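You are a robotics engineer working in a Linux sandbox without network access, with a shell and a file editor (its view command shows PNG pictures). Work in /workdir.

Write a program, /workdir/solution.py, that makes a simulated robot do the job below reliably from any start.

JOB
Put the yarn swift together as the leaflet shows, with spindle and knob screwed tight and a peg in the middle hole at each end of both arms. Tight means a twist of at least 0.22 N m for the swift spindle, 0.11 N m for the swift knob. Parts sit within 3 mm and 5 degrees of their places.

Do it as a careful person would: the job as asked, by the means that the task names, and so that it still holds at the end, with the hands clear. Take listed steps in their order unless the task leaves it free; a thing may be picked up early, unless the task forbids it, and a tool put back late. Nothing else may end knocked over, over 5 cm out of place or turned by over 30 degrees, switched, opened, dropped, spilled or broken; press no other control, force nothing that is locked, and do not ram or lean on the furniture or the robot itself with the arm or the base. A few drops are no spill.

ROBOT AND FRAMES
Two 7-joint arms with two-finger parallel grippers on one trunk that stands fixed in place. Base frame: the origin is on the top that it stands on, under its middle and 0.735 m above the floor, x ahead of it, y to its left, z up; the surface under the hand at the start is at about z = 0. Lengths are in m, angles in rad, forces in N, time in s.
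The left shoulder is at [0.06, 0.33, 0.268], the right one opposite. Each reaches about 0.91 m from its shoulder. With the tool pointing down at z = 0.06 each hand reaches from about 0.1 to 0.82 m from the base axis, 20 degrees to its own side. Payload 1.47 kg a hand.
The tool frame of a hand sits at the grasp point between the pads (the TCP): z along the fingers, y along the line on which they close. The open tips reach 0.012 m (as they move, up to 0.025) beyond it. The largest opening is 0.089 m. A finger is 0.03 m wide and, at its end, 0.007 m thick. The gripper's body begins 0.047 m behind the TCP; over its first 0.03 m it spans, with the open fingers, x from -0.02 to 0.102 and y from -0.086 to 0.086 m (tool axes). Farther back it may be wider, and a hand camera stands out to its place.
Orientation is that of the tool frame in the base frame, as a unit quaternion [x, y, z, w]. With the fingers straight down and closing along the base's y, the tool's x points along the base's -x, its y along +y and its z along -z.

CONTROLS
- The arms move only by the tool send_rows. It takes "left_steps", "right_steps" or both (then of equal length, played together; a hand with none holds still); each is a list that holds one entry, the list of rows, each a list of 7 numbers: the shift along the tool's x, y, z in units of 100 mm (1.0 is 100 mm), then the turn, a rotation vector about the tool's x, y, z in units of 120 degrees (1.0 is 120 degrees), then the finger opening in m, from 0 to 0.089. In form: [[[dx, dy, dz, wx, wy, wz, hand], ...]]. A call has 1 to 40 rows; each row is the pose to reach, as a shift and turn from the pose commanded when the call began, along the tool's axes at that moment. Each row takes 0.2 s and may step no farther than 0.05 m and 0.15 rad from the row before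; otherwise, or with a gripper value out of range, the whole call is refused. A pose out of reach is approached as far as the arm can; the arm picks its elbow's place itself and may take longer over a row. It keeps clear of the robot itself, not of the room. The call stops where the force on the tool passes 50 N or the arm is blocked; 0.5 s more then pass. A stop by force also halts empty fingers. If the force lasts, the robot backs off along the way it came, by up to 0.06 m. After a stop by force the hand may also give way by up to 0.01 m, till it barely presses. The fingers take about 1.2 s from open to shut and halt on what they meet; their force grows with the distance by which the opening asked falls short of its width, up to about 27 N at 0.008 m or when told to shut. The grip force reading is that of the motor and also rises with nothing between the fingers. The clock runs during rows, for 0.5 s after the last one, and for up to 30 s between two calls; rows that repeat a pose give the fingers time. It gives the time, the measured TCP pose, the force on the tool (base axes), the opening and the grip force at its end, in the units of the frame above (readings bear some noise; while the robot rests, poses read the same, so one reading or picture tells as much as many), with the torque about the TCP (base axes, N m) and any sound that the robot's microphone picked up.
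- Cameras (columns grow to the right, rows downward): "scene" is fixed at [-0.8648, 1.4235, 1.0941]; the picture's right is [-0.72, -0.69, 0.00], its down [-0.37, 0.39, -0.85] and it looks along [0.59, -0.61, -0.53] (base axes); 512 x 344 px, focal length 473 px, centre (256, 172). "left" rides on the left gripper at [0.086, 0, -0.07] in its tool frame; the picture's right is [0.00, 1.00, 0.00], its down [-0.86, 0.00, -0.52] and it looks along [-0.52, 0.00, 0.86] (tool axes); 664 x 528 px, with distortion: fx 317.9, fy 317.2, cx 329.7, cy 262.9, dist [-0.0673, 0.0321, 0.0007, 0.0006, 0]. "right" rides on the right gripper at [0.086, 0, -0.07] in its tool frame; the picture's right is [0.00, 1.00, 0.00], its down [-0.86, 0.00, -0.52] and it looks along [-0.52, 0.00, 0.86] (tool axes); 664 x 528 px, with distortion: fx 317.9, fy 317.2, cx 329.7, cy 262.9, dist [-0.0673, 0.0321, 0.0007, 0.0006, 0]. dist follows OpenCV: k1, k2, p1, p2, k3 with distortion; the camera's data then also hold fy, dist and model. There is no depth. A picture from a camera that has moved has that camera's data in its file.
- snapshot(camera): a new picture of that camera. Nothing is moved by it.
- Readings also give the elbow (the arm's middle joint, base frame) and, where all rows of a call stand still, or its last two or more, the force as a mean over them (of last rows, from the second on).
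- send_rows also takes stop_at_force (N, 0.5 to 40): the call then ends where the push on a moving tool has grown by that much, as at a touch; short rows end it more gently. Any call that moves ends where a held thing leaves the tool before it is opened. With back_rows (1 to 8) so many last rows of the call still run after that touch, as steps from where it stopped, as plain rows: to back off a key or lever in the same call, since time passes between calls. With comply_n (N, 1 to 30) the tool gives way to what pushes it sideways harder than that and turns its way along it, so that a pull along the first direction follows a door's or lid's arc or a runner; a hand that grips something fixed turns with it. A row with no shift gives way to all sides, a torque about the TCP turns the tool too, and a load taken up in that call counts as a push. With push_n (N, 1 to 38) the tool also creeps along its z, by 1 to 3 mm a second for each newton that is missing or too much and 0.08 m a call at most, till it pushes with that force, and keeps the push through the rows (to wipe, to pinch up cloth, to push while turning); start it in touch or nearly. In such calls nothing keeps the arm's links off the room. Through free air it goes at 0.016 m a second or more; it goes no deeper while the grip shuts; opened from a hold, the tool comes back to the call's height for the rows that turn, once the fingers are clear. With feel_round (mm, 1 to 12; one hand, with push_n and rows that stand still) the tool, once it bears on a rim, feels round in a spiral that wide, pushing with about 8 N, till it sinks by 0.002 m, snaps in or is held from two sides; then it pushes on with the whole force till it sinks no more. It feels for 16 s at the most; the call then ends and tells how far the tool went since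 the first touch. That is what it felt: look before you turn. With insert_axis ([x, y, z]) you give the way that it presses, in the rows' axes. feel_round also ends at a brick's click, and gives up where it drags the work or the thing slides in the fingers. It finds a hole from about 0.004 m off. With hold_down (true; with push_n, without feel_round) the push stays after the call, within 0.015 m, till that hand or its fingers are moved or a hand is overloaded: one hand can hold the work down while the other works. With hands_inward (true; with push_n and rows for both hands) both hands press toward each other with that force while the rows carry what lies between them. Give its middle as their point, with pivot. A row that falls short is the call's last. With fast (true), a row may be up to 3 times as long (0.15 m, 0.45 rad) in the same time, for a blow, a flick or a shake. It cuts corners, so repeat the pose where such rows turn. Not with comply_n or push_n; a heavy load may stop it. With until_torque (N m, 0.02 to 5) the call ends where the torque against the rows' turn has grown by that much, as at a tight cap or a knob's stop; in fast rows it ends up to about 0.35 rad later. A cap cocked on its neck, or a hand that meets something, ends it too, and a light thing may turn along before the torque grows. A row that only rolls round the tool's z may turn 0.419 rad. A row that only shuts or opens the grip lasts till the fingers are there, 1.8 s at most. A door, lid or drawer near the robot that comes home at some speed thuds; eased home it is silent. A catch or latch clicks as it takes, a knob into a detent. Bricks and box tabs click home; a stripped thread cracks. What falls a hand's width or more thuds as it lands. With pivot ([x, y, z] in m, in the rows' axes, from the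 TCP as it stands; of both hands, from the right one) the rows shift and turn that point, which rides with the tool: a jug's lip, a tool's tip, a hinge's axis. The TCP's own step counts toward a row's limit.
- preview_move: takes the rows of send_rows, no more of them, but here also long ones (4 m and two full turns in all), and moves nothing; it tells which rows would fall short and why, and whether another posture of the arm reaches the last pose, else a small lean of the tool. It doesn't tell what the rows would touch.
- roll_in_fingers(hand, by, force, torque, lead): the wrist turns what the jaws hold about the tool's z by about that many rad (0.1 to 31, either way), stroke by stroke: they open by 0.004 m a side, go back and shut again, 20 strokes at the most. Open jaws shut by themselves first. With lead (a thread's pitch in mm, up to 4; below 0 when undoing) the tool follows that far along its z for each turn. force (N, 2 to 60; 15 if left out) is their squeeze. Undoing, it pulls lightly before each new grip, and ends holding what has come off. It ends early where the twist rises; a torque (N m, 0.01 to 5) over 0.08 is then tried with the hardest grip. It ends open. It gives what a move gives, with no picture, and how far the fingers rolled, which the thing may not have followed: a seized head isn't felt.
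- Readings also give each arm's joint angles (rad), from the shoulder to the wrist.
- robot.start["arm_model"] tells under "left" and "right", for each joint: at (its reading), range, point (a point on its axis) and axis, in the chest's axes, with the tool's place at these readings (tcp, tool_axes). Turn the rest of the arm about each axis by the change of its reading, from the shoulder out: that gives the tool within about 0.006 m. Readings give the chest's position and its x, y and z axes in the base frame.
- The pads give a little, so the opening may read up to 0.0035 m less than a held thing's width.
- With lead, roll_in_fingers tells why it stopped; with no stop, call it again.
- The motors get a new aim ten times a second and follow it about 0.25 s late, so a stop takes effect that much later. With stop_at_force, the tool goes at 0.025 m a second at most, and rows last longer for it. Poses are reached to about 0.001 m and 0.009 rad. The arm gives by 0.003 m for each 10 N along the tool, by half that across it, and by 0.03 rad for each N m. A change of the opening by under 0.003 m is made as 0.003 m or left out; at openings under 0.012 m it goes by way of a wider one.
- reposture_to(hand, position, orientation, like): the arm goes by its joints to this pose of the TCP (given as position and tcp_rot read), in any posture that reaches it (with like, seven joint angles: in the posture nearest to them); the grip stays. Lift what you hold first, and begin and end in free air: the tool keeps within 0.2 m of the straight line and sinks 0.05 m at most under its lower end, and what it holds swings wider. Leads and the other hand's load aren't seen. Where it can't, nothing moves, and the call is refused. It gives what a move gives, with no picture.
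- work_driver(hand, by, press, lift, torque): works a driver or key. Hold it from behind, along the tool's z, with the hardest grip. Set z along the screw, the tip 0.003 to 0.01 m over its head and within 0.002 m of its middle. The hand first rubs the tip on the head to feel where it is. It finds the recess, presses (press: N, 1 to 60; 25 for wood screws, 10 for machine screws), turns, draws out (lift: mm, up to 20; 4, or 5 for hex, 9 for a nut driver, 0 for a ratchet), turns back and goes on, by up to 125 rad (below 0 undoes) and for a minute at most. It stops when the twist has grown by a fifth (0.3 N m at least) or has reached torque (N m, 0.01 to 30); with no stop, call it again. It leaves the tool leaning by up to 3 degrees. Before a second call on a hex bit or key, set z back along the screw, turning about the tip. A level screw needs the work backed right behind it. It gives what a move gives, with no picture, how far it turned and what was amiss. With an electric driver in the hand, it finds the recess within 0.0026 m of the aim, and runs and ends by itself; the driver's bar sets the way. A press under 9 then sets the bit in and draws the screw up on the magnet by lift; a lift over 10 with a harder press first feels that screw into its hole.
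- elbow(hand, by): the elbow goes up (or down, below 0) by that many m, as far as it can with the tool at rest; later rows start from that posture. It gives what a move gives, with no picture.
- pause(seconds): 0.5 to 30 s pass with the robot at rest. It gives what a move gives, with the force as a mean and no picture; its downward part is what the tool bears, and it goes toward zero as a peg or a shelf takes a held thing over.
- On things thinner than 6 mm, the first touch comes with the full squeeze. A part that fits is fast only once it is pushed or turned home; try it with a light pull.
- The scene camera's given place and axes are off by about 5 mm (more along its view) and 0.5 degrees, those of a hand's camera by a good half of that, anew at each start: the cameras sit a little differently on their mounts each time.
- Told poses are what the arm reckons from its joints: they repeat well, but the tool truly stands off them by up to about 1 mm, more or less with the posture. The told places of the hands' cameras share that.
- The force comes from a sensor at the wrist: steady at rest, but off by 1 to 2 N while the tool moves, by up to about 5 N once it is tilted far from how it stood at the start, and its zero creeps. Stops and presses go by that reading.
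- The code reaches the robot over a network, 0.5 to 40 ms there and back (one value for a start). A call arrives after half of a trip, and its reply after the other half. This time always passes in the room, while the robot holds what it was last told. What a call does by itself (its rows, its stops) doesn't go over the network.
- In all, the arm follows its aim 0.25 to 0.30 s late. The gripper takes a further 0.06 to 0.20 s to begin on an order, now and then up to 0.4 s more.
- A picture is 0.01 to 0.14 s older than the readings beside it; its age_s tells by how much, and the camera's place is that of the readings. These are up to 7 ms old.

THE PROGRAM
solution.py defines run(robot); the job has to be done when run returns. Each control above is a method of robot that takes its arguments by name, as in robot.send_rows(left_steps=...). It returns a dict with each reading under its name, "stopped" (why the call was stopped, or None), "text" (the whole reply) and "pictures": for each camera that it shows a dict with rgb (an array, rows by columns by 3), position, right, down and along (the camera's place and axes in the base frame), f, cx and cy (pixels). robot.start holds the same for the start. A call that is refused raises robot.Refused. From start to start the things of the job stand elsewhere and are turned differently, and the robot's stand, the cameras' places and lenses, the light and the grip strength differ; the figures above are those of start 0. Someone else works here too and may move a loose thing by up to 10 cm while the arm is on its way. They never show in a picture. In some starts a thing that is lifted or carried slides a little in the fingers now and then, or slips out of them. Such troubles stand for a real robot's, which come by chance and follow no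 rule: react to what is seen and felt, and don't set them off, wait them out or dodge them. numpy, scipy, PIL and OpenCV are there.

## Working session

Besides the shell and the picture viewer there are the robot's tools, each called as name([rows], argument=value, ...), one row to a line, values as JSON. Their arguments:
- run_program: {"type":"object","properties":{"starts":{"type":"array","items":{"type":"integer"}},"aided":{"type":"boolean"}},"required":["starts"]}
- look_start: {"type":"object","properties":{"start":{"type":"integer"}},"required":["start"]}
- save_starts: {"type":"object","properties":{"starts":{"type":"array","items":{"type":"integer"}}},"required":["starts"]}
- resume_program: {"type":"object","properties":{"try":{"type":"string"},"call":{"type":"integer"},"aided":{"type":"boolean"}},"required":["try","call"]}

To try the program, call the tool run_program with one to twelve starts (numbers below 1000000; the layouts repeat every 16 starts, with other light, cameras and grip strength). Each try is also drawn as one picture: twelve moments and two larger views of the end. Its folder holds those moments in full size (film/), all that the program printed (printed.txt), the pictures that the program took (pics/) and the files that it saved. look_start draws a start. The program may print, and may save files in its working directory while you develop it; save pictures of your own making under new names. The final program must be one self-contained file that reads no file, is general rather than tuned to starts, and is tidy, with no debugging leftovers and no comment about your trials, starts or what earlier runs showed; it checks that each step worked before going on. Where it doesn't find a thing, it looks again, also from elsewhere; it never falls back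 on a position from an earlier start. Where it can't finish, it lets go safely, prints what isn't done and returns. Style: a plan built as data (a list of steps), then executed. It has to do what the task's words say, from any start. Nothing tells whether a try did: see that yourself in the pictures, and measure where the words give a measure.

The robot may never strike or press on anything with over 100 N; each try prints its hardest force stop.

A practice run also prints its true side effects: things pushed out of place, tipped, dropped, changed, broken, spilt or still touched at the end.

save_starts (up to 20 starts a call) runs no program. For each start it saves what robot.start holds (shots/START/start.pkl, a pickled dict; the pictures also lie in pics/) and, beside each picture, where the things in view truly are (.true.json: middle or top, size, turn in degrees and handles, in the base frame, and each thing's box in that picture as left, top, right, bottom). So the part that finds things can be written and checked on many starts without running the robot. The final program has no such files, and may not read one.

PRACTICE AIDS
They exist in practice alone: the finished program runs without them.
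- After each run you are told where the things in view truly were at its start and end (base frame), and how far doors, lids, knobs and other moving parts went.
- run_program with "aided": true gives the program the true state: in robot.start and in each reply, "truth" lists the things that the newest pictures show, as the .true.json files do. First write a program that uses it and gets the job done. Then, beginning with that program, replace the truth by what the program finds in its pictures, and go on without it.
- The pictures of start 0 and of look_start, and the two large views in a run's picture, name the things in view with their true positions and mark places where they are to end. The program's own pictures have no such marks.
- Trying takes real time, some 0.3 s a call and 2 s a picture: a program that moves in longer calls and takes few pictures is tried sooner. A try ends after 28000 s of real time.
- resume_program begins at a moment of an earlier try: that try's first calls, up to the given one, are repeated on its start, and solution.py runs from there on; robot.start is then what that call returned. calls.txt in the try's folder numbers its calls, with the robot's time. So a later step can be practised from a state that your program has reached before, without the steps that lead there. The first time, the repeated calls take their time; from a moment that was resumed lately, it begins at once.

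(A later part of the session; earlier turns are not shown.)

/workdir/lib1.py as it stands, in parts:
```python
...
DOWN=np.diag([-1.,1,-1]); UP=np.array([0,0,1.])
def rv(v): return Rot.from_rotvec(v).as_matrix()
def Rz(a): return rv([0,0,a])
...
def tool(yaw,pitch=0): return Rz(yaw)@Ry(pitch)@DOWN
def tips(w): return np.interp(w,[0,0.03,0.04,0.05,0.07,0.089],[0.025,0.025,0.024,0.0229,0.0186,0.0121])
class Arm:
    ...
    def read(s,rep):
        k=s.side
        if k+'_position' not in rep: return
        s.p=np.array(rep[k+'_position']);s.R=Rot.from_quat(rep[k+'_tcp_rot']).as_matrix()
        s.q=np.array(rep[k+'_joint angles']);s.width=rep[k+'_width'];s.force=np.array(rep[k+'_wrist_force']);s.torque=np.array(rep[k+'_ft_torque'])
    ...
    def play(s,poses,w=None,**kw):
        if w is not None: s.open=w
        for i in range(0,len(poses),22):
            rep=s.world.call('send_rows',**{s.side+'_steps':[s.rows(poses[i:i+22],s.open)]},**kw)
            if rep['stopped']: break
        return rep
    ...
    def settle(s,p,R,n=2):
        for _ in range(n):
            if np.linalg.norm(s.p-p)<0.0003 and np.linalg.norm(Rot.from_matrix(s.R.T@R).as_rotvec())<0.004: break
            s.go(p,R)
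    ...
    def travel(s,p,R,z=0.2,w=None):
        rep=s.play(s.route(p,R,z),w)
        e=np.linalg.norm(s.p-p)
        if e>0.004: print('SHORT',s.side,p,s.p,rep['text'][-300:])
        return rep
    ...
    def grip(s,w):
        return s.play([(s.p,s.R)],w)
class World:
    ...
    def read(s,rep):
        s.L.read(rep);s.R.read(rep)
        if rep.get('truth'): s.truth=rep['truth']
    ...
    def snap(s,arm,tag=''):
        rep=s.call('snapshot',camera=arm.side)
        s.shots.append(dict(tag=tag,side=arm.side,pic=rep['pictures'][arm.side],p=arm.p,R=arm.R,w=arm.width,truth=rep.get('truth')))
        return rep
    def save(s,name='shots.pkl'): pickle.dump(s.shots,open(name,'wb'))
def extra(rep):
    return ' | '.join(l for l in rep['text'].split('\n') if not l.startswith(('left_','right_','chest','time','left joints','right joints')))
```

View /workdir/pics/a.png

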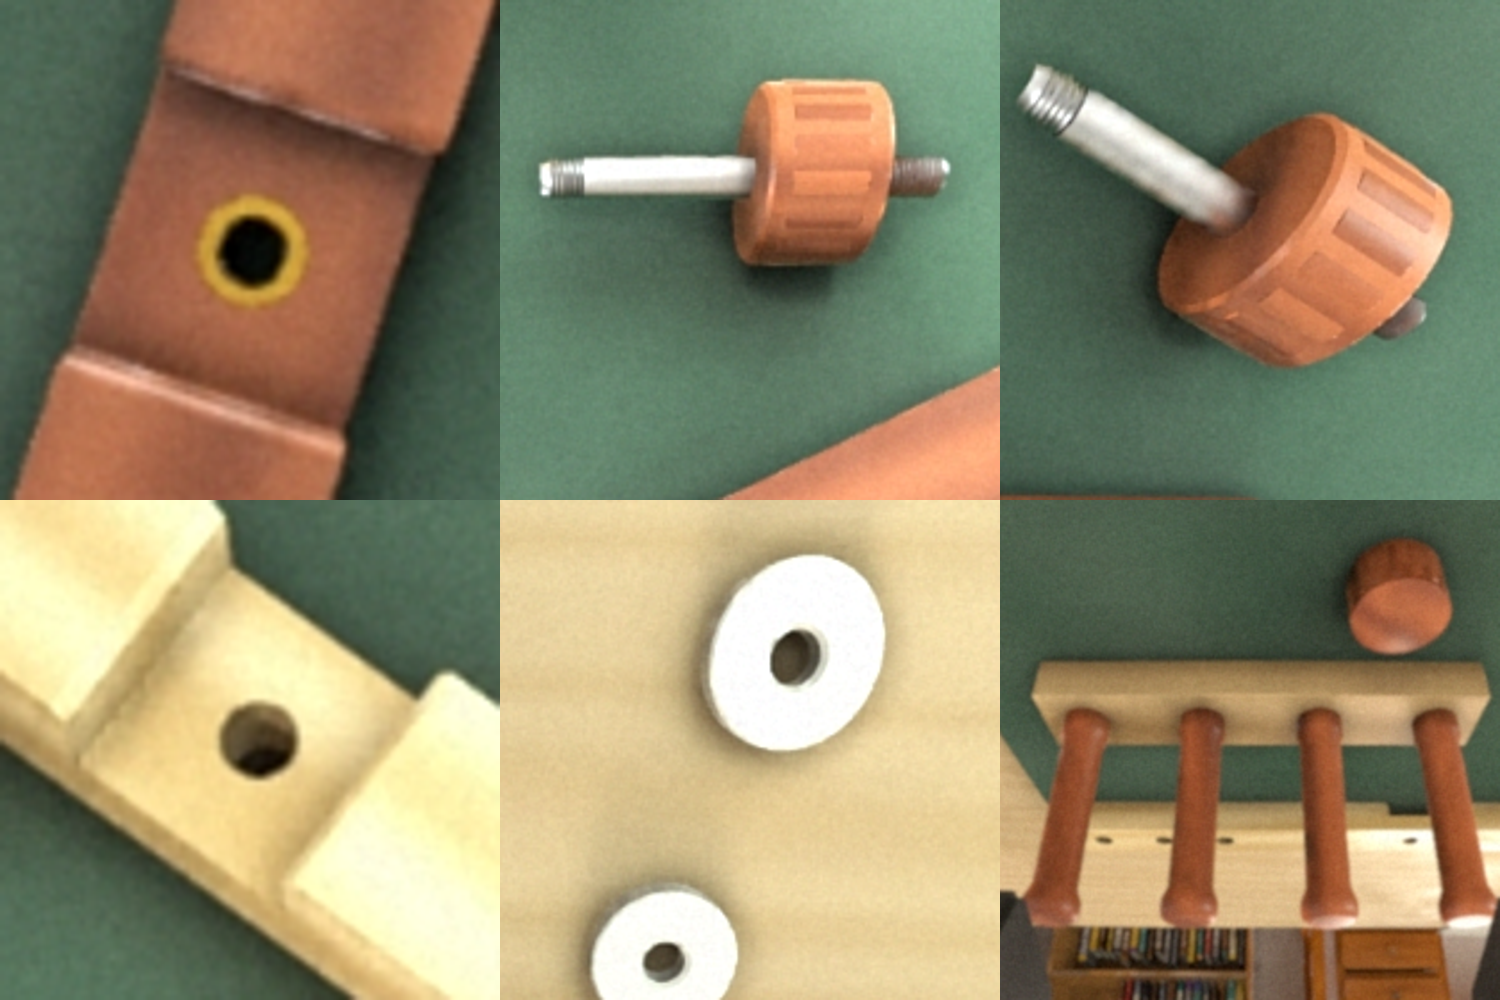

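```bash
cd /workdir; cat > vis1.py <<'E'
import cv2, itertools
from lib1 import *
from scipy.ndimage import map_coordinates
RED=(1.0,-1.2,0.0); PALE=(0.4,0.9,-0.6); WHITE=(0.0,0.1,0.9); BORE=(-0.4,-0.4,-0.2); STEEL=(0,0,0)
def box(x0,x1,y,z0,z1): return np.array(list(itertools.product((x0,x1),(-y,y),(z0,z1))))
def circle(r,z,x=0.0,n=36):
    a=np.arange(n)*2*np.pi/n
    return np.column_stack([x+r*np.cos(a),r*np.sin(a),np.full(n,z)])
def lathe(*prof): return np.vstack([circle(r,z) for r,z in prof])
class Shape:
    def __init__(s,solids,holes=()): s.solids=solids;s.holes=holes
def bar(L,w,h,notch,up,paint,holes):
    z0,z1=(0,h/2) if up else (h/2,h)
    return Shape([(box(-L/2,-notch/2,w/2,0,h),paint),(box(notch/2,L/2,w/2,0,h),paint),(box(-L/2,L/2,w/2,z0,z1),paint)],holes)
class View:
    def __init__(s,pic,mount,p,R,w):
        s.img=cv2.GaussianBlur(pic['rgb'].astype(np.float32),(0,0),0.7)
        s.axes0=Rot.from_matrix(np.column_stack([pic['right'],pic['down'],pic['along']])).as_matrix();s.pos0=np.array(pic['position'])
        s.K=np.array([[pic['f'],0,pic['cx']],[0,pic.get('fy',pic['f']),pic['cy']],[0,0,1]]);s.dist=np.array(pic.get('dist',np.zeros(5)),float)
        s.mount=mount;s.p=p;s.R=R;s.w=w;s.place()
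        s.free=s.gripper_mask()
    def place(s,mount=None):
        m=s.mount if mount is None else mount
        s.pos=s.pos0+s.axes0@m[:3];s.axes=s.axes0@rv(m[3:6])
    def flat(s,P):
        c=(P-s.pos)@s.axes
        return c[...,:2]/np.maximum(c[...,2:],0.01)
    def pixels(s,n):
        k1,k2,p1,p2,k3=s.dist;x,y=n[...,0],n[...,1];r=np.minimum(x*x+y*y,2.5);g=1+r*(k1+r*(k2+r*k3))
        return np.stack([s.K[0,0]*(x*g+2*p1*x*y+p2*(r+2*x*x))+s.K[0,2],s.K[1,1]*(y*g+p1*(r+2*y*y)+2*p2*x*y)+s.K[1,2]],-1)
    def project(s,P): return s.pixels(s.flat(P))
    def at_height(s,uv,z):
        n=cv2.undistortPointsIter(np.array(uv,float).reshape(-1,1,2),s.K,s.dist,None,None,(3,30,1e-9)).reshape(-1,2)
        d=np.column_stack([n,np.ones(len(n))])@s.axes.T
        return s.pos+d*((z-s.pos[2])/d[:,2])[:,None]
    def gripper_mask(s):
        m=np.ones(s.img.shape[:2],np.uint8);t=tips(s.w);h=s.w/2
        for sg in (-1,1):
            finger=[(x*k,sg*y,z) for x in (-1,1) for k,y,z in ((0.010,h-0.0005,t+0.001),(0.010,h+0.009,t+0.001),(0.016,h-0.0005,t-0.018),(0.016,h-0.0005,t-0.05),(0.016,h+0.018,t-0.04))]
            link=[(x,sg*y,z) for x in (-0.018,0.018) for y,z in ((h+0.0,t-0.05),(h+0.022,t-0.036),(h+0.034,t-0.05),(0.0,-0.07),(0.075,-0.07),(0.085,-0.055))]
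            for part in (finger,link):
                cv2.fillConvexPoly(m,cv2.convexHull(s.project(s.p+np.array(part)@s.R.T).round().astype(np.int32)),0)
        m=cv2.erode(m,np.ones((5,5),np.uint8));m[-45:]=0
        return m.astype(bool)
    def seen(s,uv):
        h,w=s.free.shape;u=uv[...,0].round().astype(int);v=uv[...,1].round().astype(int)
        return (u>1)&(u<w-2)&(v>1)&(v<h-2)&s.free[v.clip(0,h-1),u.clip(0,w-1)]
    def colours(s,uv):
        sh=uv.shape[:-1];m=uv.reshape(-1,uv.shape[-2],2).astype(np.float32)
        return cv2.remap(s.img,m[...,0],m[...,1],cv2.INTER_LINEAR,borderMode=cv2.BORDER_REPLICATE).reshape(*sh,3)
class Body:
    def __init__(s,shape,p,R,slack):
        s.shape=shape;s.p0=np.array(p,float);s.R0=R;s.slack=np.array(slack,float);s.x=np.zeros(6)
    def pose(s,x=None):
        x=s.x if x is None else x
        return s.p0+s.R0@x[:3],s.R0@rv(x[3:])
    def world(s,P,x=None):
        p,R=s.pose(x);return p+P@R.T
def hull(n):
    i=cv2.convexHull((n*1000).astype(np.float32),returnPoints=False).ravel()
    a=n[i];d=np.roll(a,-1,0)-a;l=np.linalg.norm(d,axis=1)+1e-12
    out=np.column_stack([d[:,1],-d[:,0]])/l[:,None]
    if ((a-a.mean(0))*out).sum()<0: out=-out
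    return i,l,out,(a*out).sum(1)
def outline(view,body,others=(),gap=5):
    """model points, outward image normals, paints"""
    f=view.K[0,0];hulls=[hull(view.flat(body.world(v))) for v,_ in body.shape.solids]
    cover=[hull(view.flat(v)) for v in others]
    P=[];N=[];C=[]
    def keep(pts,nrm,paint,hs):
        n=view.flat(body.world(pts))+nrm*1.5/f;ok=((body.world(pts)-view.pos)@view.axes[:,2]>0.02)
        for _,_,o,c in hs: ok&=(n@o.T-c).max(1)>0
        P.append(pts[ok]);N.append(nrm[ok]);C.append(np.tile(paint,(ok.sum(),1)))
    for k,((v,paint),(i,l,out,_)) in enumerate(zip(body.shape.solids,hulls)):
        l=np.minimum(l,3);cum=np.concatenate([[0],np.cumsum(l)]);t=np.arange(gap/2/f,cum[-1],gap/f)
        e=np.searchsorted(cum,t)-1;a=((t-cum[e])/l[e])[:,None]
        keep(v[i[e]]*(1-a)+v[np.roll(i,-1)[e]]*a,out[e],paint,hulls[:k]+hulls[k+1:]+cover)
    for x,z,r in body.shape.holes:
        c=circle(r,z,x,20);n=view.flat(body.world(c));d=np.roll(n,-1,0)-np.roll(n,1,0)
        o=np.column_stack([d[:,1],-d[:,0]])/(np.linalg.norm(d,axis=1)[:,None]+1e-12)
        if ((n-n.mean(0))*o).sum()<0:o=-o
        keep(c,o,BORE,cover)
    return np.vstack(P),np.vstack(N),np.vstack(C)
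def edges(view,uv,N,C,reach):
    t=np.arange(-reach-1,reach+1.01,0.5);T=np.column_stack([-N[:,1],N[:,0]])
    line=uv[:,None]+t[None,:,None]*N[:,None]
    col=sum(view.colours(line+k*T[:,None]) for k in (-1.2,0,1.2))/3
    d=col[:,:-2]-col[:,2:]
    g=np.where(C.any(1)[:,None],(d*C[:,None]).sum(2),np.linalg.norm(d,axis=2)*0.6)
    g=g*view.seen(line[:,1:-1]);t=t[1:-1]
    peak=np.zeros(g.shape,bool);peak[:,1:-1]=(g[:,1:-1]>=g[:,:-2])&(g[:,1:-1]>g[:,2:])&(g[:,:-2]!=0)&(g[:,2:]!=0)
    j=(g*peak*np.exp(-0.5*(t/(reach*0.9))**2)).argmax(1).clip(1,len(t)-2);r=np.arange(len(j))
    a,b,c=g[r,j-1],g[r,j],g[r,j+1]
    off=t[j]+0.25*(a-c)/np.minimum(a-2*b+c,-1e-6)
    return np.clip(off,-reach-1,reach+1),b*peak[r,j]
def fit(bodies,views,reaches=(10,6,4,2.5,2),mount=None,others=(),extra=None):
    nb=len(bodies)*6;n=nb+(6 if mount is not None else 0)
    for reach in reaches:
        sets=[]
        for v in views:
            for k,b in enumerate(bodies):
                P,N,C=outline(v,b,others);uv=v.project(b.world(P));ok=v.seen(uv)
                if ok.sum()<3: continue
                P,N,C,uv=P[ok],N[ok],C[ok],uv[ok]
                off,st=edges(v,uv,N,C,reach)
                J=np.zeros((len(P),n))
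                for i in range(6):
                    J[:,6*k+i]=((v.project(b.world(P,b.x+np.eye(6)[i]*1e-5))-uv)*N).sum(1)/1e-5
                    if mount is not None:
                        v.place(mount+np.eye(6)[i]*1e-5);J[:,nb+i]=((v.project(b.world(P))-uv)*N).sum(1)/1e-5;v.place()
                sets.append((J,off,st,v,k,uv,N,C,P))
        if not sets: return None
        J=np.vstack([s[0] for s in sets]);off=np.concatenate([s[1] for s in sets]);st=np.concatenate([s[2] for s in sets])
        w0=np.clip((st-2)/8,0,1)
        x=np.concatenate([b.x for b in bodies]+([mount] if mount is not None else []))
        sl=np.concatenate([b.slack for b in bodies]+([[0.004]*3+[0.008]*3] if mount is not None else []))
        d=np.zeros(n)
        for it in range(6):
            res=off-J@d;sc=max(0.6,reach/(1+it)/1.5)
            w=w0/(1+(res/sc)**2)**2/(2*sc)**2
            d=np.linalg.solve(J.T@(J*w[:,None])+np.diag(sl**-2.),J.T@(w*off)-x/sl**2)
        for k,b in enumerate(bodies): b.x=b.x+d[6*k:6*k+6]
        if mount is not None:
            mount+=d[nb:]
            for v in views: v.place()
    res=off-J@d
    return dict(sets=sets,res=res,good=(np.abs(res)<1.3)&(st>4),st=st)
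def draw(view,bodies,others=(),scale=1):
    im=view.img.clip(0,255).astype(np.uint8).copy()
    e=view.free^cv2.erode(view.free.astype(np.uint8),np.ones((3,3),np.uint8)).astype(bool);im[e]=(0,255,255)
    im=cv2.resize(im,None,fx=scale,fy=scale,interpolation=cv2.INTER_CUBIC)
    for b in bodies:
        P,N,C=outline(view,b,others,gap=4);uv=view.project(b.world(P))
        for u in uv[view.seen(uv)]: cv2.circle(im,tuple(((u+0.5)*scale-0.5).round().astype(int)),0 if scale<2 else 1,(0,0,255),-1)
    return im
def sheet(ims,out='pics/a.png',cols=3,scale=1):
    from PIL import Image
    h=max(i.shape[0] for i in ims);w=max(i.shape[1] for i in ims);W=np.zeros((h*((len(ims)+cols-1)//cols),w*cols,3),np.uint8)
    for k,i in enumerate(ims): W[h*(k//cols):h*(k//cols)+i.shape[0],w*(k%cols):w*(k%cols)+i.shape[1]]=i
    if scale!=1: W=cv2.resize(W,None,fx=scale,fy=scale,interpolation=cv2.INTER_AREA)
    Image.fromarray(W).save(out)
E
cat > t1.py <<'E'
from vis1 import *
np.set_printoptions(precision=4,suppress=True,linewidth=160)
S=pickle.load(open('runs/003_start0/shots_a.pkl','rb'))
mount=np.zeros(6)
V=[View(s[2],mount,np.array(s[3]),Rot.from_quat(s[4]).as_matrix(),{1:0.03,2:0}.get(i,0.089)) for i,s in enumerate(S[:21])]
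for v in V[:4]: print(v.R.T@(v.pos-v.p), (v.R.T@v.axes).ravel())
LF=bar(0.24,0.032,0.022,0.033,True,RED,[(0,0.011,0.0038)])
UF=bar(0.24,0.032,0.022,0.033,False,RED,[(0,0.022,0.0045)])
ph=[(sg*x,0.018,0.005) for sg in(-1,1) for x in (0.11,0.145,0.18)]
LA=bar(0.4,0.028,0.018,0.029,True,PALE,[(0,0.009,0.0045)]+ph)
sl=[0.01,0.01,0.003,0.02,0.02,0.1]
B=[Body(LF,[0.29,0.2,0.009],Rz(-np.pi/2),sl),Body(UF,[0.28,0.614,0.008],Rz(np.radians(-106)),sl),Body(LA,[0.394,0.492,0.009],Rz(np.radians(-84)),sl)]
r=fit(B,V,(10,8,6,4,3,2,2,2),mount)
print(mount,r['good'].mean(),np.std(r['res'][r['good']]))
for b in B: p,R=b.pose();print(p,Rot.from_matrix(R).as_euler('ZYX',degrees=True))
# per-feature residuals in mm
import collections
acc=collections.defaultdict(list);i=0
for J,off,st,v,k,uv,N,C,P in r['sets']:
    res=r['res'][i:i+len(off)];i+=len(off)
    d=np.linalg.norm(B[k].world(P)-v.pos,axis=1)/v.K[0,0]*1000
    for rr,c,p,dd,s_ in zip(res,C,P,d,st):
        if s_>4 and c[0]<0: acc[k,round(p[0]/0.035+0.0001)].append(rr*dd)
    print(V.index(v),k,len(off),round(float(np.median(res)),2),round(float(np.median(np.abs(res))),2),end=' | ')
print()
for k in sorted(acc): print(k,len(acc[k]),np.median(acc[k]),np.std(acc[k]))
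sheet([draw(V[i],B) for i in (1,2,3,7,15,18)])
E
python3 t1.py
```

```text
[ 0.0858 -0.0004 -0.07  ] [-0.0023 -0.8566 -0.516   1.     -0.0029  0.0003 -0.0017 -0.516   0.8566]
[ 0.0856 -0.0004 -0.0699] [-0.0011 -0.8568 -0.5157  1.     -0.002   0.0011 -0.0019 -0.5157  0.8568]
[ 0.0857 -0.0003 -0.07  ] [-0.0021 -0.856  -0.517   1.     -0.0026  0.0003 -0.0016 -0.517   0.856 ]
[ 0.0859 -0.0005 -0.0698] [-0.0011 -0.8559 -0.5171  1.     -0.002   0.0011 -0.002  -0.5171  0.8559]
[ 0.0013 -0.0031 -0.0041 -0.0073  0.0011 -0.0026] 0.8813480534572923 0.5027204142190567
[0.2904 0.2006 0.0091] [-89.9321   0.5361   0.7404]
[0.2797 0.6153 0.009 ] [-106.0561   -0.5222    0.0271]
[0.3939 0.4925 0.0089] [-84.0802  -0.0097   0.3148]
0 0 320 0.45 0.8 | 0 2 22 0.09 0.14 | 1 0 319 -0.1 0.2 | 1 2 37 -0.12 0.17 | 2 0 320 -0.26 0.29 | 2 2 37 -0.93 0.93 | 3 0 326 -0.57 0.62 | 3 2 81 0.11 0.18 | 4 0 312 -0.51 0.64 | 4 2 95 -0.27 0.39 | 5 0 295 -0.07 0.33 | 5 2 48 -0.06 0.1 | 6 0 313 -0.1 1.02 | 7 0 228 0.21 0.55 | 7 2 200 -0.24 0.37 | 8 0 207 0.34 0.43 | 8 2 119 -0.12 0.15 | 9 0 184 -0.26 0.29 | 9 2 235 -0.08 0.21 | 10 0 181 0.06 0.23 | 10 1 48 -0.41 0.42 | 10 2 214 0.05 0.21 | 11 0 198 0.28 0.42 | 11 2 200 0.42 0.49 | 12 0 183 -0.02 0.33 | 12 2 272 0.0 0.26 | 13 0 187 0.08 0.37 | 13 2 237 -0.07 0.18 | 14 0 192 -0.03 0.25 | 14 2 182 -0.07 0.16 | 15 2 325 0.02 0.09 | 16 0 128 -0.94 1.09 | 16 2 379 -0.49 0.82 | 17 2 532 0.31 0.5 | 18 1 107 -0.2 0.63 | 18 2 394 0.17 0.24 | 19 1 196 -0.43 0.5 | 19 2 329 -0.03 0.16 | 20 1 360 -0.08 0.15 | 20 2 63 0.15 0.17 | 
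(0, 0) 306 -0.05523730585223388 0.5697110936572384
(1, 0) 40 -0.3169967769003609 0.9977744375846156
(2, -5) 60 -0.1632876177087643 0.5940155482539798
(2, -4) 76 -0.10157147948473284 0.42760184586157785
(2, -3) 78 -0.35708146218153636 1.0326602527979898
(2, 0) 136 -0.46822108738276424 0.3398050997746997
(2, 3) 211 0.016391389132057548 0.8457602474773919
(2, 4) 232 0.026984744296877777 0.3506499357992333
(2, 5) 219 -0.24366614832430436 0.8322075803454524
```

View /workdir/pics/a.png

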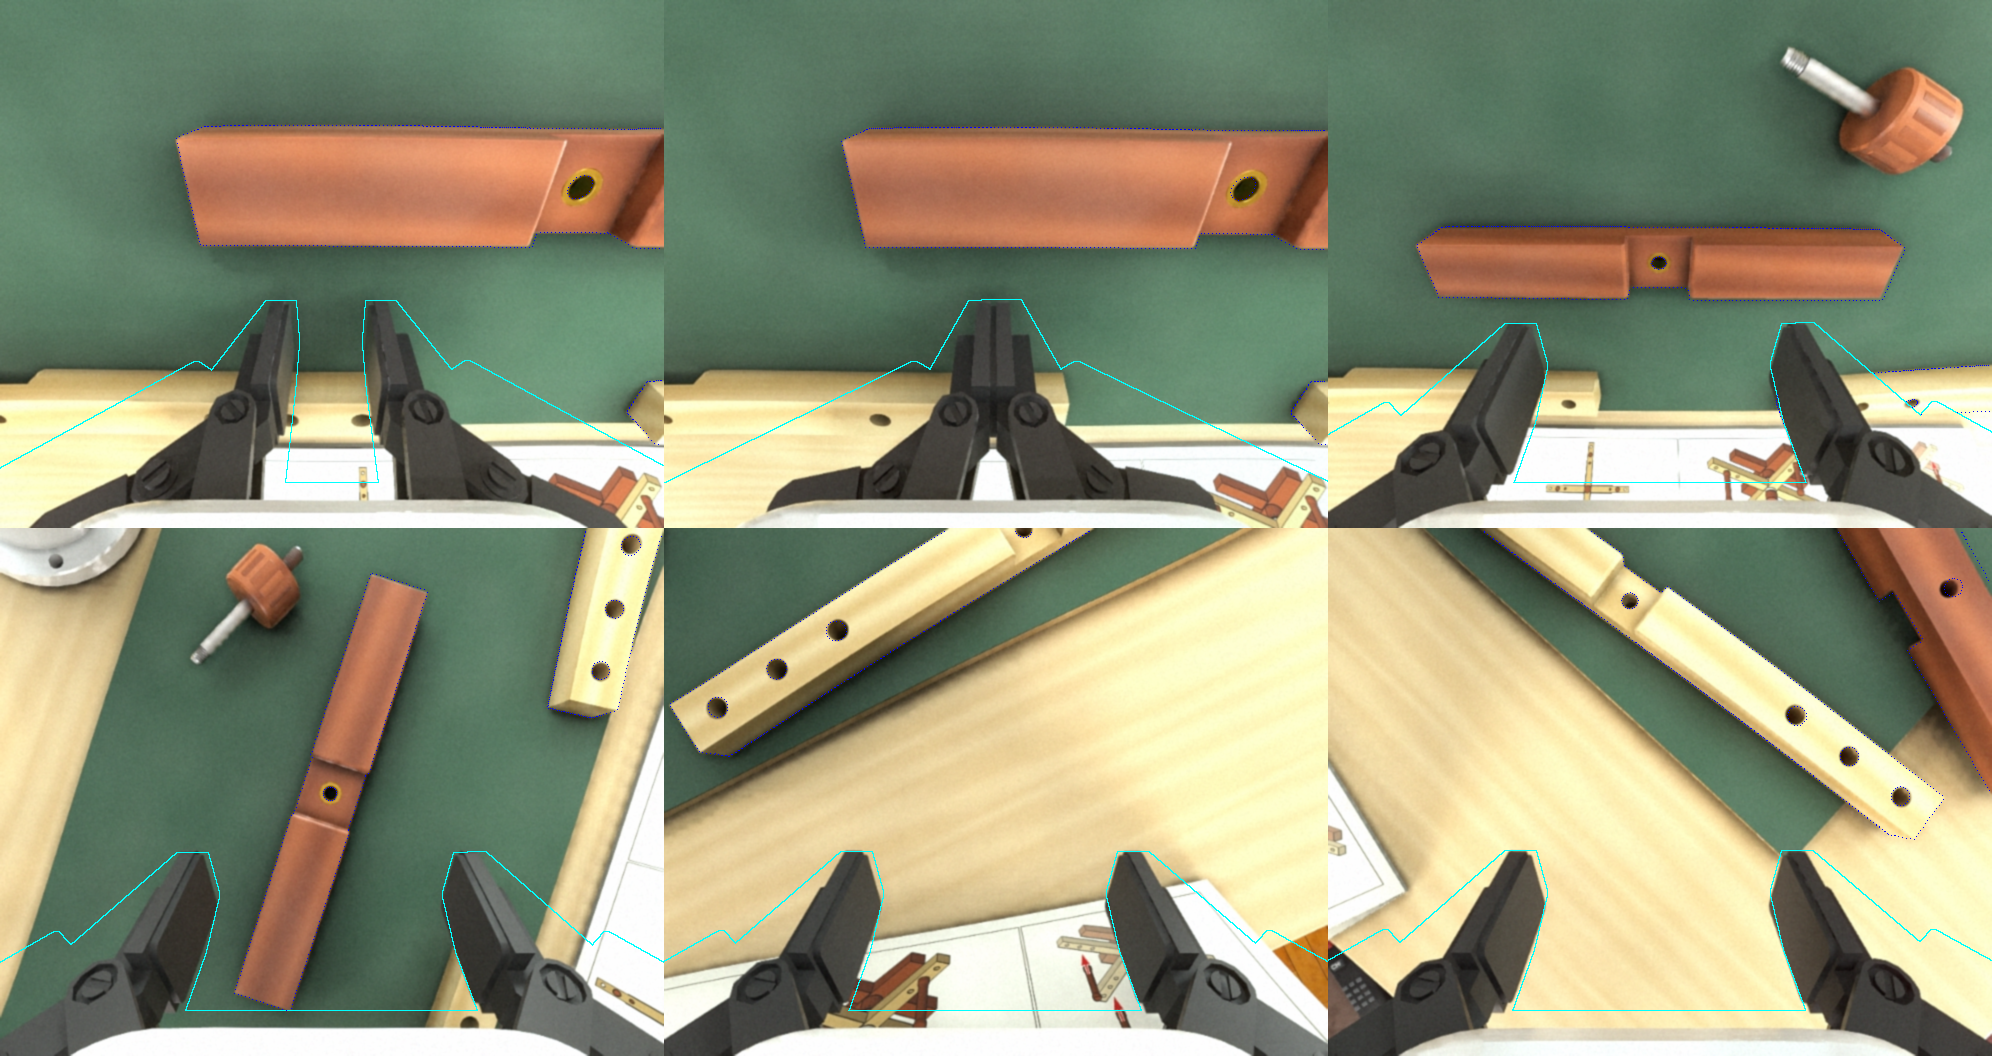

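```bash
cd /workdir; cat > t2.py <<'E'
from vis1 import *
np.set_printoptions(precision=4,suppress=True,linewidth=160)
S=pickle.load(open('runs/003_start0/shots_a.pkl','rb'))
mount=np.array([ 0.0013,-0.0031,-0.0041,-0.0073,0.0011,-0.0026])
V=[View(s[2],mount if i<21 else np.zeros(6),np.array(s[3]),Rot.from_quat(s[4]).as_matrix(),{1:0.03,2:0}.get(i,0.089)) for i,s in enumerate(S)]
def ortho(v,c,ex,ey,half,res=0.0002):
    g=np.arange(-half,half,res);P=np.array(c)+g[None,:,None]*np.array(ex)+g[:,None,None]*np.array(ey)
    im=v.colours(v.project(P)).clip(0,255).astype(np.uint8).copy()
    for k in range(0,len(g),int(round(0.01/res))):
        im[k,::3]=(255,0,255);im[::3,k]=(255,0,255)
    return im
a=np.radians(-115);ex=[np.cos(a),np.sin(a),0];ey=[np.sin(a),-np.cos(a),0]
ims=[ortho(V[i],[0.211,0.286,0.026],ex,ey,0.06) for i in (7,8)]
ims+=[ortho(V[7],[0.2904,0.2006,0.031],[1,0,0],[0,-1,0],0.03,0.0001)]
ims+=[ortho(V[22],[0.29,-0.108,0.06],[0,1,0],[0,0,-1],0.06)]
ims+=[ortho(V[18],[0.3939,0.4925,0.027],Rz(np.radians(-84))[:,0],-Rz(np.radians(-84))[:,1],0.03,0.0001)]
ims+=[ortho(V[3],[0.2904,0.2006,0.031],[1,0,0],[0,-1,0],0.03,0.0001)]
sheet(ims)
E
python3 t2.py
```

```text
(no output)
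```

View /workdir/pics/a.png

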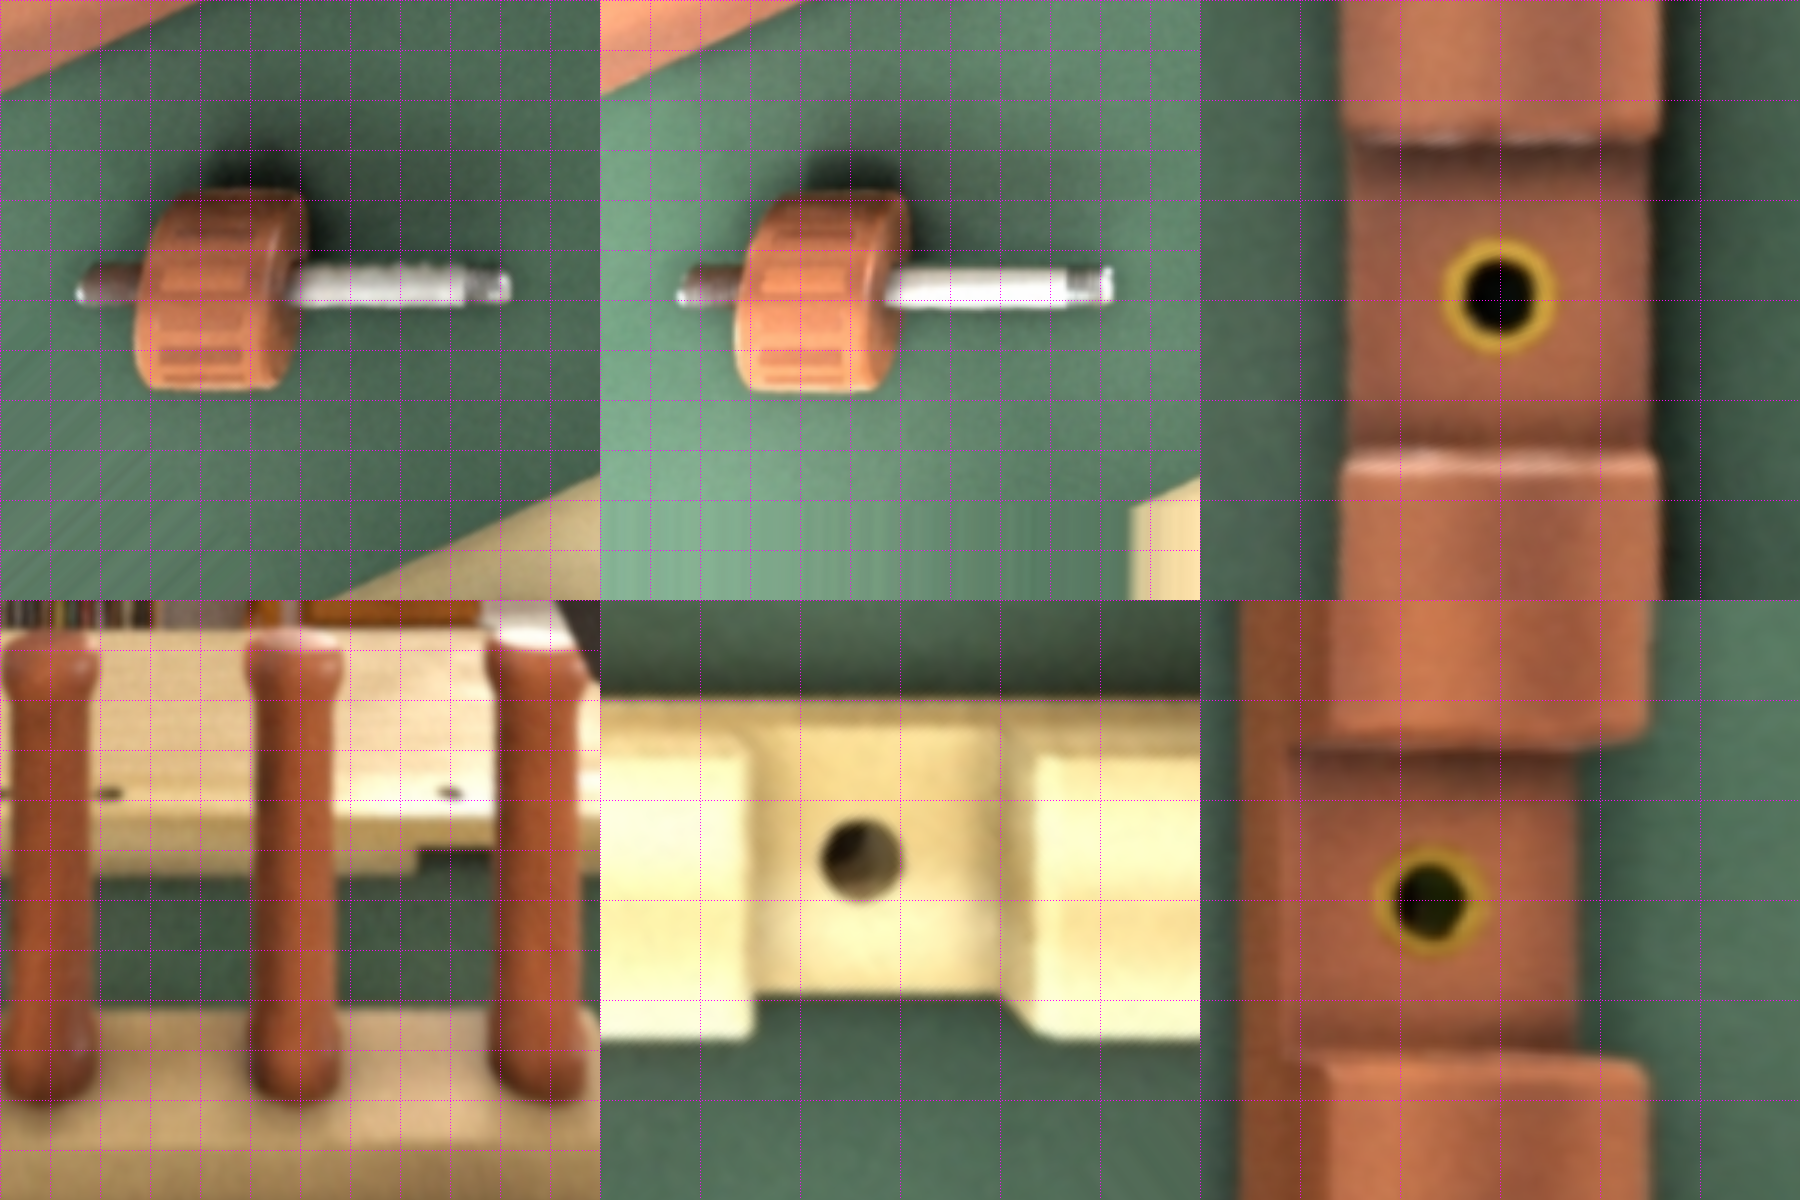

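```bash
cd /workdir; cat > parts1.py <<'E'
from vis1 import *
np.set_printoptions(precision=4,suppress=True,linewidth=160)
LF=bar(0.24,0.032,0.022,0.0324,True,RED,[(0,0.011,0.0038)])
UF=bar(0.24,0.032,0.022,0.0324,False,RED,[(0,0.022,0.0043)])
ph=[(sg*x,0.018,0.005) for sg in(-1,1) for x in (0.11,0.145,0.18)]
LA=bar(0.4,0.028,0.018,0.0284,True,PALE,[(0,0.009,0.0042)]+ph)
UA=bar(0.4,0.028,0.018,0.0284,False,PALE,[(0,0.018,0.0042)]+ph)
RING=Shape([(lathe((0.015,0),(0.015,0.008)),WHITE)],[(0,0.007,0.0043)])
KNOB=Shape([(lathe((0.0158,0),(0.0158,0.024)),RED)])
SP=Shape([(lathe((0.0155,0),(0.017,0.0015),(0.017,0.0245),(0.0155,0.026)),RED),(lathe((0.004,-0.016),(0.004,0)),STEEL),(lathe((0.004,0.026),(0.004,0.069)),STEEL)])
PEG=Shape([(lathe((0.008,0),(0.008,0.08)),RED),(lathe((0.008,0.074),(0.01,0.08),(0.0085,0.085)),RED),(lathe((0.009,0),(0.009,0.004)),RED)])
FLAT=[0.01,0.01,0.001,0.005,0.005,0.1]
def ypr(R): return Rot.from_matrix(R).as_euler('ZYX',degrees=True)
MOUNT={'left':np.zeros(6),'right':np.zeros(6)}
def see(W,a,tag=''):
    rep=W.snap(a,tag);W.shots[-1]['mount']=MOUNT[a.side].copy()
    return View(rep['pictures'][a.side],MOUNT[a.side],a.p,a.R,a.width)
def true(W,name,pick=None):
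    t=[x for x in W.truth if name in x['name'] and (pick is None or pick(x))]
    return t[0]
def show(W,*names):
    for x in W.truth:
        if any(n in x['name'] for n in names): print('   T',x['name'],x['centre'],x['yaw'],x['tilt'],{k:v for k,v in x.items() if k not in('name','centre','size','yaw','tilt','foot_top_z','box')} or '')
def say(tag,a,rep): print(tag,a.p,'w',a.width,'F',a.force,'T',a.torque,'t',rep['time'],extra(rep))
def calibrate(W,a,c):
    d=np.array(c)-a.base;az=math.atan2(d[1],d[0]);V=[]
    for phi,z,back in ((-0.6,0.2,0.03),(-1.6,0.1,0.0),(-3.1,0.1,0),(-4.6,0.1,-0.04)):
        Rm=tool(az+phi);a.travel(np.array([c[0],c[1],z])+Rm[:,0]*back,Rm,0.1);a.go(a.p);V.append(see(W,a,'cal'))
    b=Body(LF,c,Rz(-np.pi/2),FLAT);r=fit([b],V,(14,10,8,6,4,3,2,2),MOUNT[a.side])
    print('cal',MOUNT[a.side],r['good'].mean(),r['res'][r['good']].std(),b.pose()[0],ypr(b.pose()[1]))
    return b
E
cat > build.py <<'E'
import sys,re
src=''
for f in sys.argv[1:]:
    src+=re.sub(r'(?m)^from (lib1|vis1|parts1) import \*\n','',open(f).read())+'\n'
open('solution.py','w').write(src)
E
cat > e1.py <<'E'
def run(robot):
    W=World(robot);L=W.L;R=W.R
    try: go(W,L,R)
    finally: W.save()
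def go(W,L,R):
    R.travel([0.3,-0.5,0.3],tool(-0.6-1.57),0.3)
    c=true(W,'lower swift')['centre'];u=true(W,'upper swift')
    L.travel([c[0],c[1]+0.1,0.25],tool(-1.2),0.25)
    lf=calibrate(W,L,[c[0],c[1],0.009])
    uf=Body(UF,[*u['centre'][:2],0.009],Rz(np.radians(u['yaw'])),FLAT)
    yaw=np.radians(u['yaw'])+np.pi
    Rm=tool(yaw);L.travel(uf.p0+[0,0,0.09]-Rm[:,0]*0.038,Rm,0.12,w=0.06);L.go(L.p)
    r=fit([uf],[see(W,L,'uf')]);p,Rp=uf.pose();print('uf',p,ypr(Rp),r['good'].mean())
    Rm=tool(np.radians(ypr(Rp)[0])+np.pi);g=p-Rm[:,0]*0.038+[0,0,0.028]
    L.go(g,Rm);L.settle(g,Rm);say('grip',L,L.grip(0.0))
    rel=(L.R.T@(p-L.p),L.R.T@Rp)
    say('lift',L,L.go(L.p+[0,0,0.05]))
    def held():
        b=Body(UF,L.p+L.R@rel[0],L.R@rel[1],[0.005,0.001,0.003,0.01,0.1,0.01]);r=fit([b],[see(W,L,'held')]);p,Rp=b.pose()
        o=(L.R.T@(p-L.p),L.R.T@Rp);print('held',o[0],ypr(DOWN@o[1]),r['good'].mean());return o
    print('rel',rel[0]);rel=held()
    pl,Rl=lf.pose();Rt=Rl@Rz(np.pi/2)
    Rm=Rt@rel[1].T
    if Rm[0,0]<0: Rt=Rt@Rz(np.pi);Rm=Rt@rel[1].T
    g=pl-Rm@rel[0]
    L.travel(g+[0,0,0.03],Rm,0.08);L.settle(g+[0,0,0.03],Rm)
    rel=held();v=see(W,L,'lf');b=Body(LF,pl,Rl,FLAT);r=fit([b],[v],others=[L.p+(rel[0]+s@rel[1].T)@L.R.T for s,_ in UF.solids]);print('lf',b.pose()[0],ypr(b.pose()[1]),r['good'].mean())
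    pl,Rl=b.pose();Rt=Rz(np.radians(ypr(Rl)[0]-ypr(Rt)[0]+90-180*round((ypr(Rl)[0]-ypr(Rt)[0]+90)/180)))@Rt;Rm=Rt@rel[1].T;g=np.array([pl[0],pl[1],0.009])-Rm@rel[0]
    L.go(g+[0,0,0.024],Rm);L.settle(g+[0,0,0.024],Rm);print('goal',g,L.p)
    say('down',L,L.go(g+[0,0,-0.002],Rm,step=0.002,stop_at_force=3))
    held();show(W,'foot')
    say('push',L,L.play([(L.p,L.R)]*8,push_n=8,feel_round=3))
    held();show(W,'foot')
    say('open',L,L.grip(0.05));L.go(L.p+[0,0,0.06]);see(W,L);show(W,'foot')
E
python3 build.py lib1.py vis1.py parts1.py e1.py
```

```text
(no output)
```

run_program(starts=[8], aided=true)

```text
start 8: the program ran to its end; ended at 69 s after 40 calls; force stops 0; side effects: none; picture: runs/005_start8/film.png
truly, at the start (base frame, m): upper swift foot middle [0.358, 0.443, 0.02], turned 113.0 degrees; bearing ring middle [0.111, 0.545, 0.004], turned -33.0 degrees; bearing ring middle [0.226, 0.554, 0.013], turned -36.0 degrees; swift arm middle [0.455, 0.345, 0.018], turned -90.0 degrees; swift arm middle [0.455, -0.145, 0.018], turned -90.0 degrees; swift peg middle [0.34, -0.16, 0.062], turned -90.0 degrees; swift peg middle [0.34, -0.208, 0.062], turned -90.0 degrees; swift peg middle [0.34, -0.256, 0.062], turned -90.0 degrees; swift peg middle [0.34, -0.304, 0.062], turned -90.0 degrees; swift spindle middle [0.268, 0.196, 0.026], turned -7.0 degrees; swift knob middle [0.245, -0.2, 0.021], turned -90.0 degrees; yarn swift leaflet middle [0.609, 0.208, 0.133], turned -91.0 degrees; lower swift foot middle [0.34, 0.1, 0.02], turned -90.0 degrees; green work board middle [0.34, 0.1, 0.014], turned -90.0 degrees
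truly, at the end (base frame, m): upper swift foot middle [0.333, 0.104, 0.02], turned -2.0 degrees; bearing ring middle [0.111, 0.545, 0.004], turned -33.0 degrees; bearing ring middle [0.226, 0.554, 0.013], turned -36.0 degrees; swift arm middle [0.455, 0.345, 0.018], turned -90.0 degrees; swift arm middle [0.455, -0.145, 0.018], turned -90.0 degrees; swift peg middle [0.34, -0.16, 0.062], turned -90.0 degrees; swift peg middle [0.34, -0.208, 0.062], turned -90.0 degrees; swift peg middle [0.34, -0.256, 0.062], turned -90.0 degrees; swift peg middle [0.34, -0.304, 0.062], turned -90.0 degrees; swift spindle middle [0.268, 0.193, 0.026], turned -97.0 degrees; swift knob middle [0.245, -0.2, 0.021], turned -90.0 degrees; lower swift foot middle [0.333, 0.104, 0.02], turned -91.0 degrees; green work board middle [0.34, 0.1, 0.014], turned -90.0 degrees; yarn swift leaflet middle [0.609, 0.208, 0.133], turned -91.0 degrees
cal [-0.0004 -0.002  -0.0093  0.0019  0.0032 -0.0036] 0.6872623574144486 0.46061574026720353 [0.3395 0.0993 0.0086] [-90.147    0.0244   0.0825]
uf [0.358  0.4433 0.0093] [112.7276  -0.0595  -0.0098] 0.9920424403183024
grip [0.3732 0.4087 0.0371] w 0.0319 F [-0.7 -0.6  0.5] T [ 0.12 -0.01  0.07] t 37.5 
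lift [0.3727 0.4076 0.0877] w 0.0319 F [ 0.3 -0.6 -0.8] T [ 0.05  0.04 -0.01] t 38.4 
rel [ 0.0378 -0.0008  0.0277]
held [0.0373 0.0006 0.0278] [-179.8279   -0.1357    0.0903] 0.9889624724061811
held [0.0363 0.0003 0.0283] [179.9496  -0.2024   0.0455] 0.816017316017316
lf [0.3395 0.0991 0.0086] [-90.1198  -0.0416   0.0253] 0.46846846846846846
goal [0.3033 0.0994 0.0374] [0.3037 0.0998 0.0608]
down [0.3034 0.099  0.0373] w 0.0319 F [-0.1 -0.5 -0.5] T [0.07 0.03 0.  ] t 49.4 stopped in row 13 (left hand): the force on the tool changed by as much as was asked; the commanded pose now lies on the row's line, as far along as the tool got
held [0.0372 0.0002 0.0281] [179.9835  -0.1715   0.0814] 0.9274725274725275
   T upper swift foot [0.34, 0.1, 0.02] 0.0 0 
   T lower swift foot [0.34, 0.1, 0.02] -90.0 0 
push [0.2971 0.1036 0.0339] w 0.0319 F [-5.4  6.3 15.3] T [-0.08 -0.06  0.03] t 66.5 the left tool went since the first touch: [-0.0062, 0.0047, -0.0034]
held [ 0.0366 -0.      0.0242] [179.8682  -0.6845   0.0197] 0.9336188436830836
   T upper swift foot [0.333, 0.104, 0.02] -2.0 0 
   T lower swift foot [0.333, 0.104, 0.02] -91.0 0 
open [0.297  0.1036 0.0339] w 0.0499 F [ 0.  -0.6  0.3] T [ 0.09 -0.01  0.  ] t 68.5 
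   T upper swift foot [0.333, 0.104, 0.02] -2.0 0 
   T lower swift foot [0.333, 0.104, 0.02] -91.0 0
```

```bash
cd /workdir; cat > t3.py <<'E'
from parts1 import *
S=pickle.load(open('runs/005_start8/shots.pkl','rb'))
print([s['tag'] for s in S], S[0]['pic']['f'],S[0]['pic']['dist'])
for fs in (0.985,0.99,1.0,1.01):
    m=np.zeros(6);V=[View(s['pic'],m,s['p'],s['R'],s['w']) for s in S]
    for v in V: v.K[0,0]*=fs;v.K[1,1]*=fs
    B=[Body(LF,[0.34,0.1,0.009],Rz(-np.pi/2),FLAT),Body(LA,[0.455,0.345,0.009],Rz(-np.pi/2),FLAT),Body(UA,[0.455,-0.145,0.009],Rz(-np.pi/2),FLAT)]
    r=fit(B,V[:4],(14,10,8,6,4,3,2,2,2,2),m)
    print(fs,m,r['good'].mean(),r['res'][r['good']].std(),[b.pose()[0] for b in B])
    if fs==1: ims=[draw(v,B) for v in V[:4]]+[draw(v,[]) for v in (V[5],V[6])]
sheet(ims)
E
python3 t3.py
```

```text
['cal', 'cal', 'cal', 'cal', 'uf', 'held', 'held', 'lf', 'held', 'held', ''] 317.9 [-0.0673  0.0321  0.0007  0.0006  0.    ]
0.985 [-0.001  -0.0015 -0.0069  0.0052  0.0075 -0.0104] 0.8006456820016142 0.4194997767405399 [array([0.3397, 0.0991, 0.0087]), array([0.4538, 0.3446, 0.0092]), array([ 0.4565, -0.1453,  0.0087])]
0.99 [-0.0008 -0.0017 -0.0072  0.0036  0.0057 -0.0061] 0.8074133763094279 0.4282949270248168 [array([0.3396, 0.0996, 0.0086]), array([0.4544, 0.3441, 0.0094]), array([ 0.4549, -0.1456,  0.0085])]
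1.0 [-0.0012 -0.0021 -0.0092  0.0014  0.0072 -0.0053] 0.8229376257545271 0.4090490636763414 [array([0.3397, 0.0992, 0.0087]), array([0.4543, 0.3444, 0.0097]), array([ 0.4549, -0.1457,  0.0081])]
1.01 [-0.0013 -0.0025 -0.0109 -0.0012  0.0067 -0.0012] 0.8352135374697824 0.44149020156095176 [array([0.3397, 0.0993, 0.0089]), array([0.4549, 0.344 , 0.0098]), array([ 0.4537, -0.146 ,  0.0078])]
```

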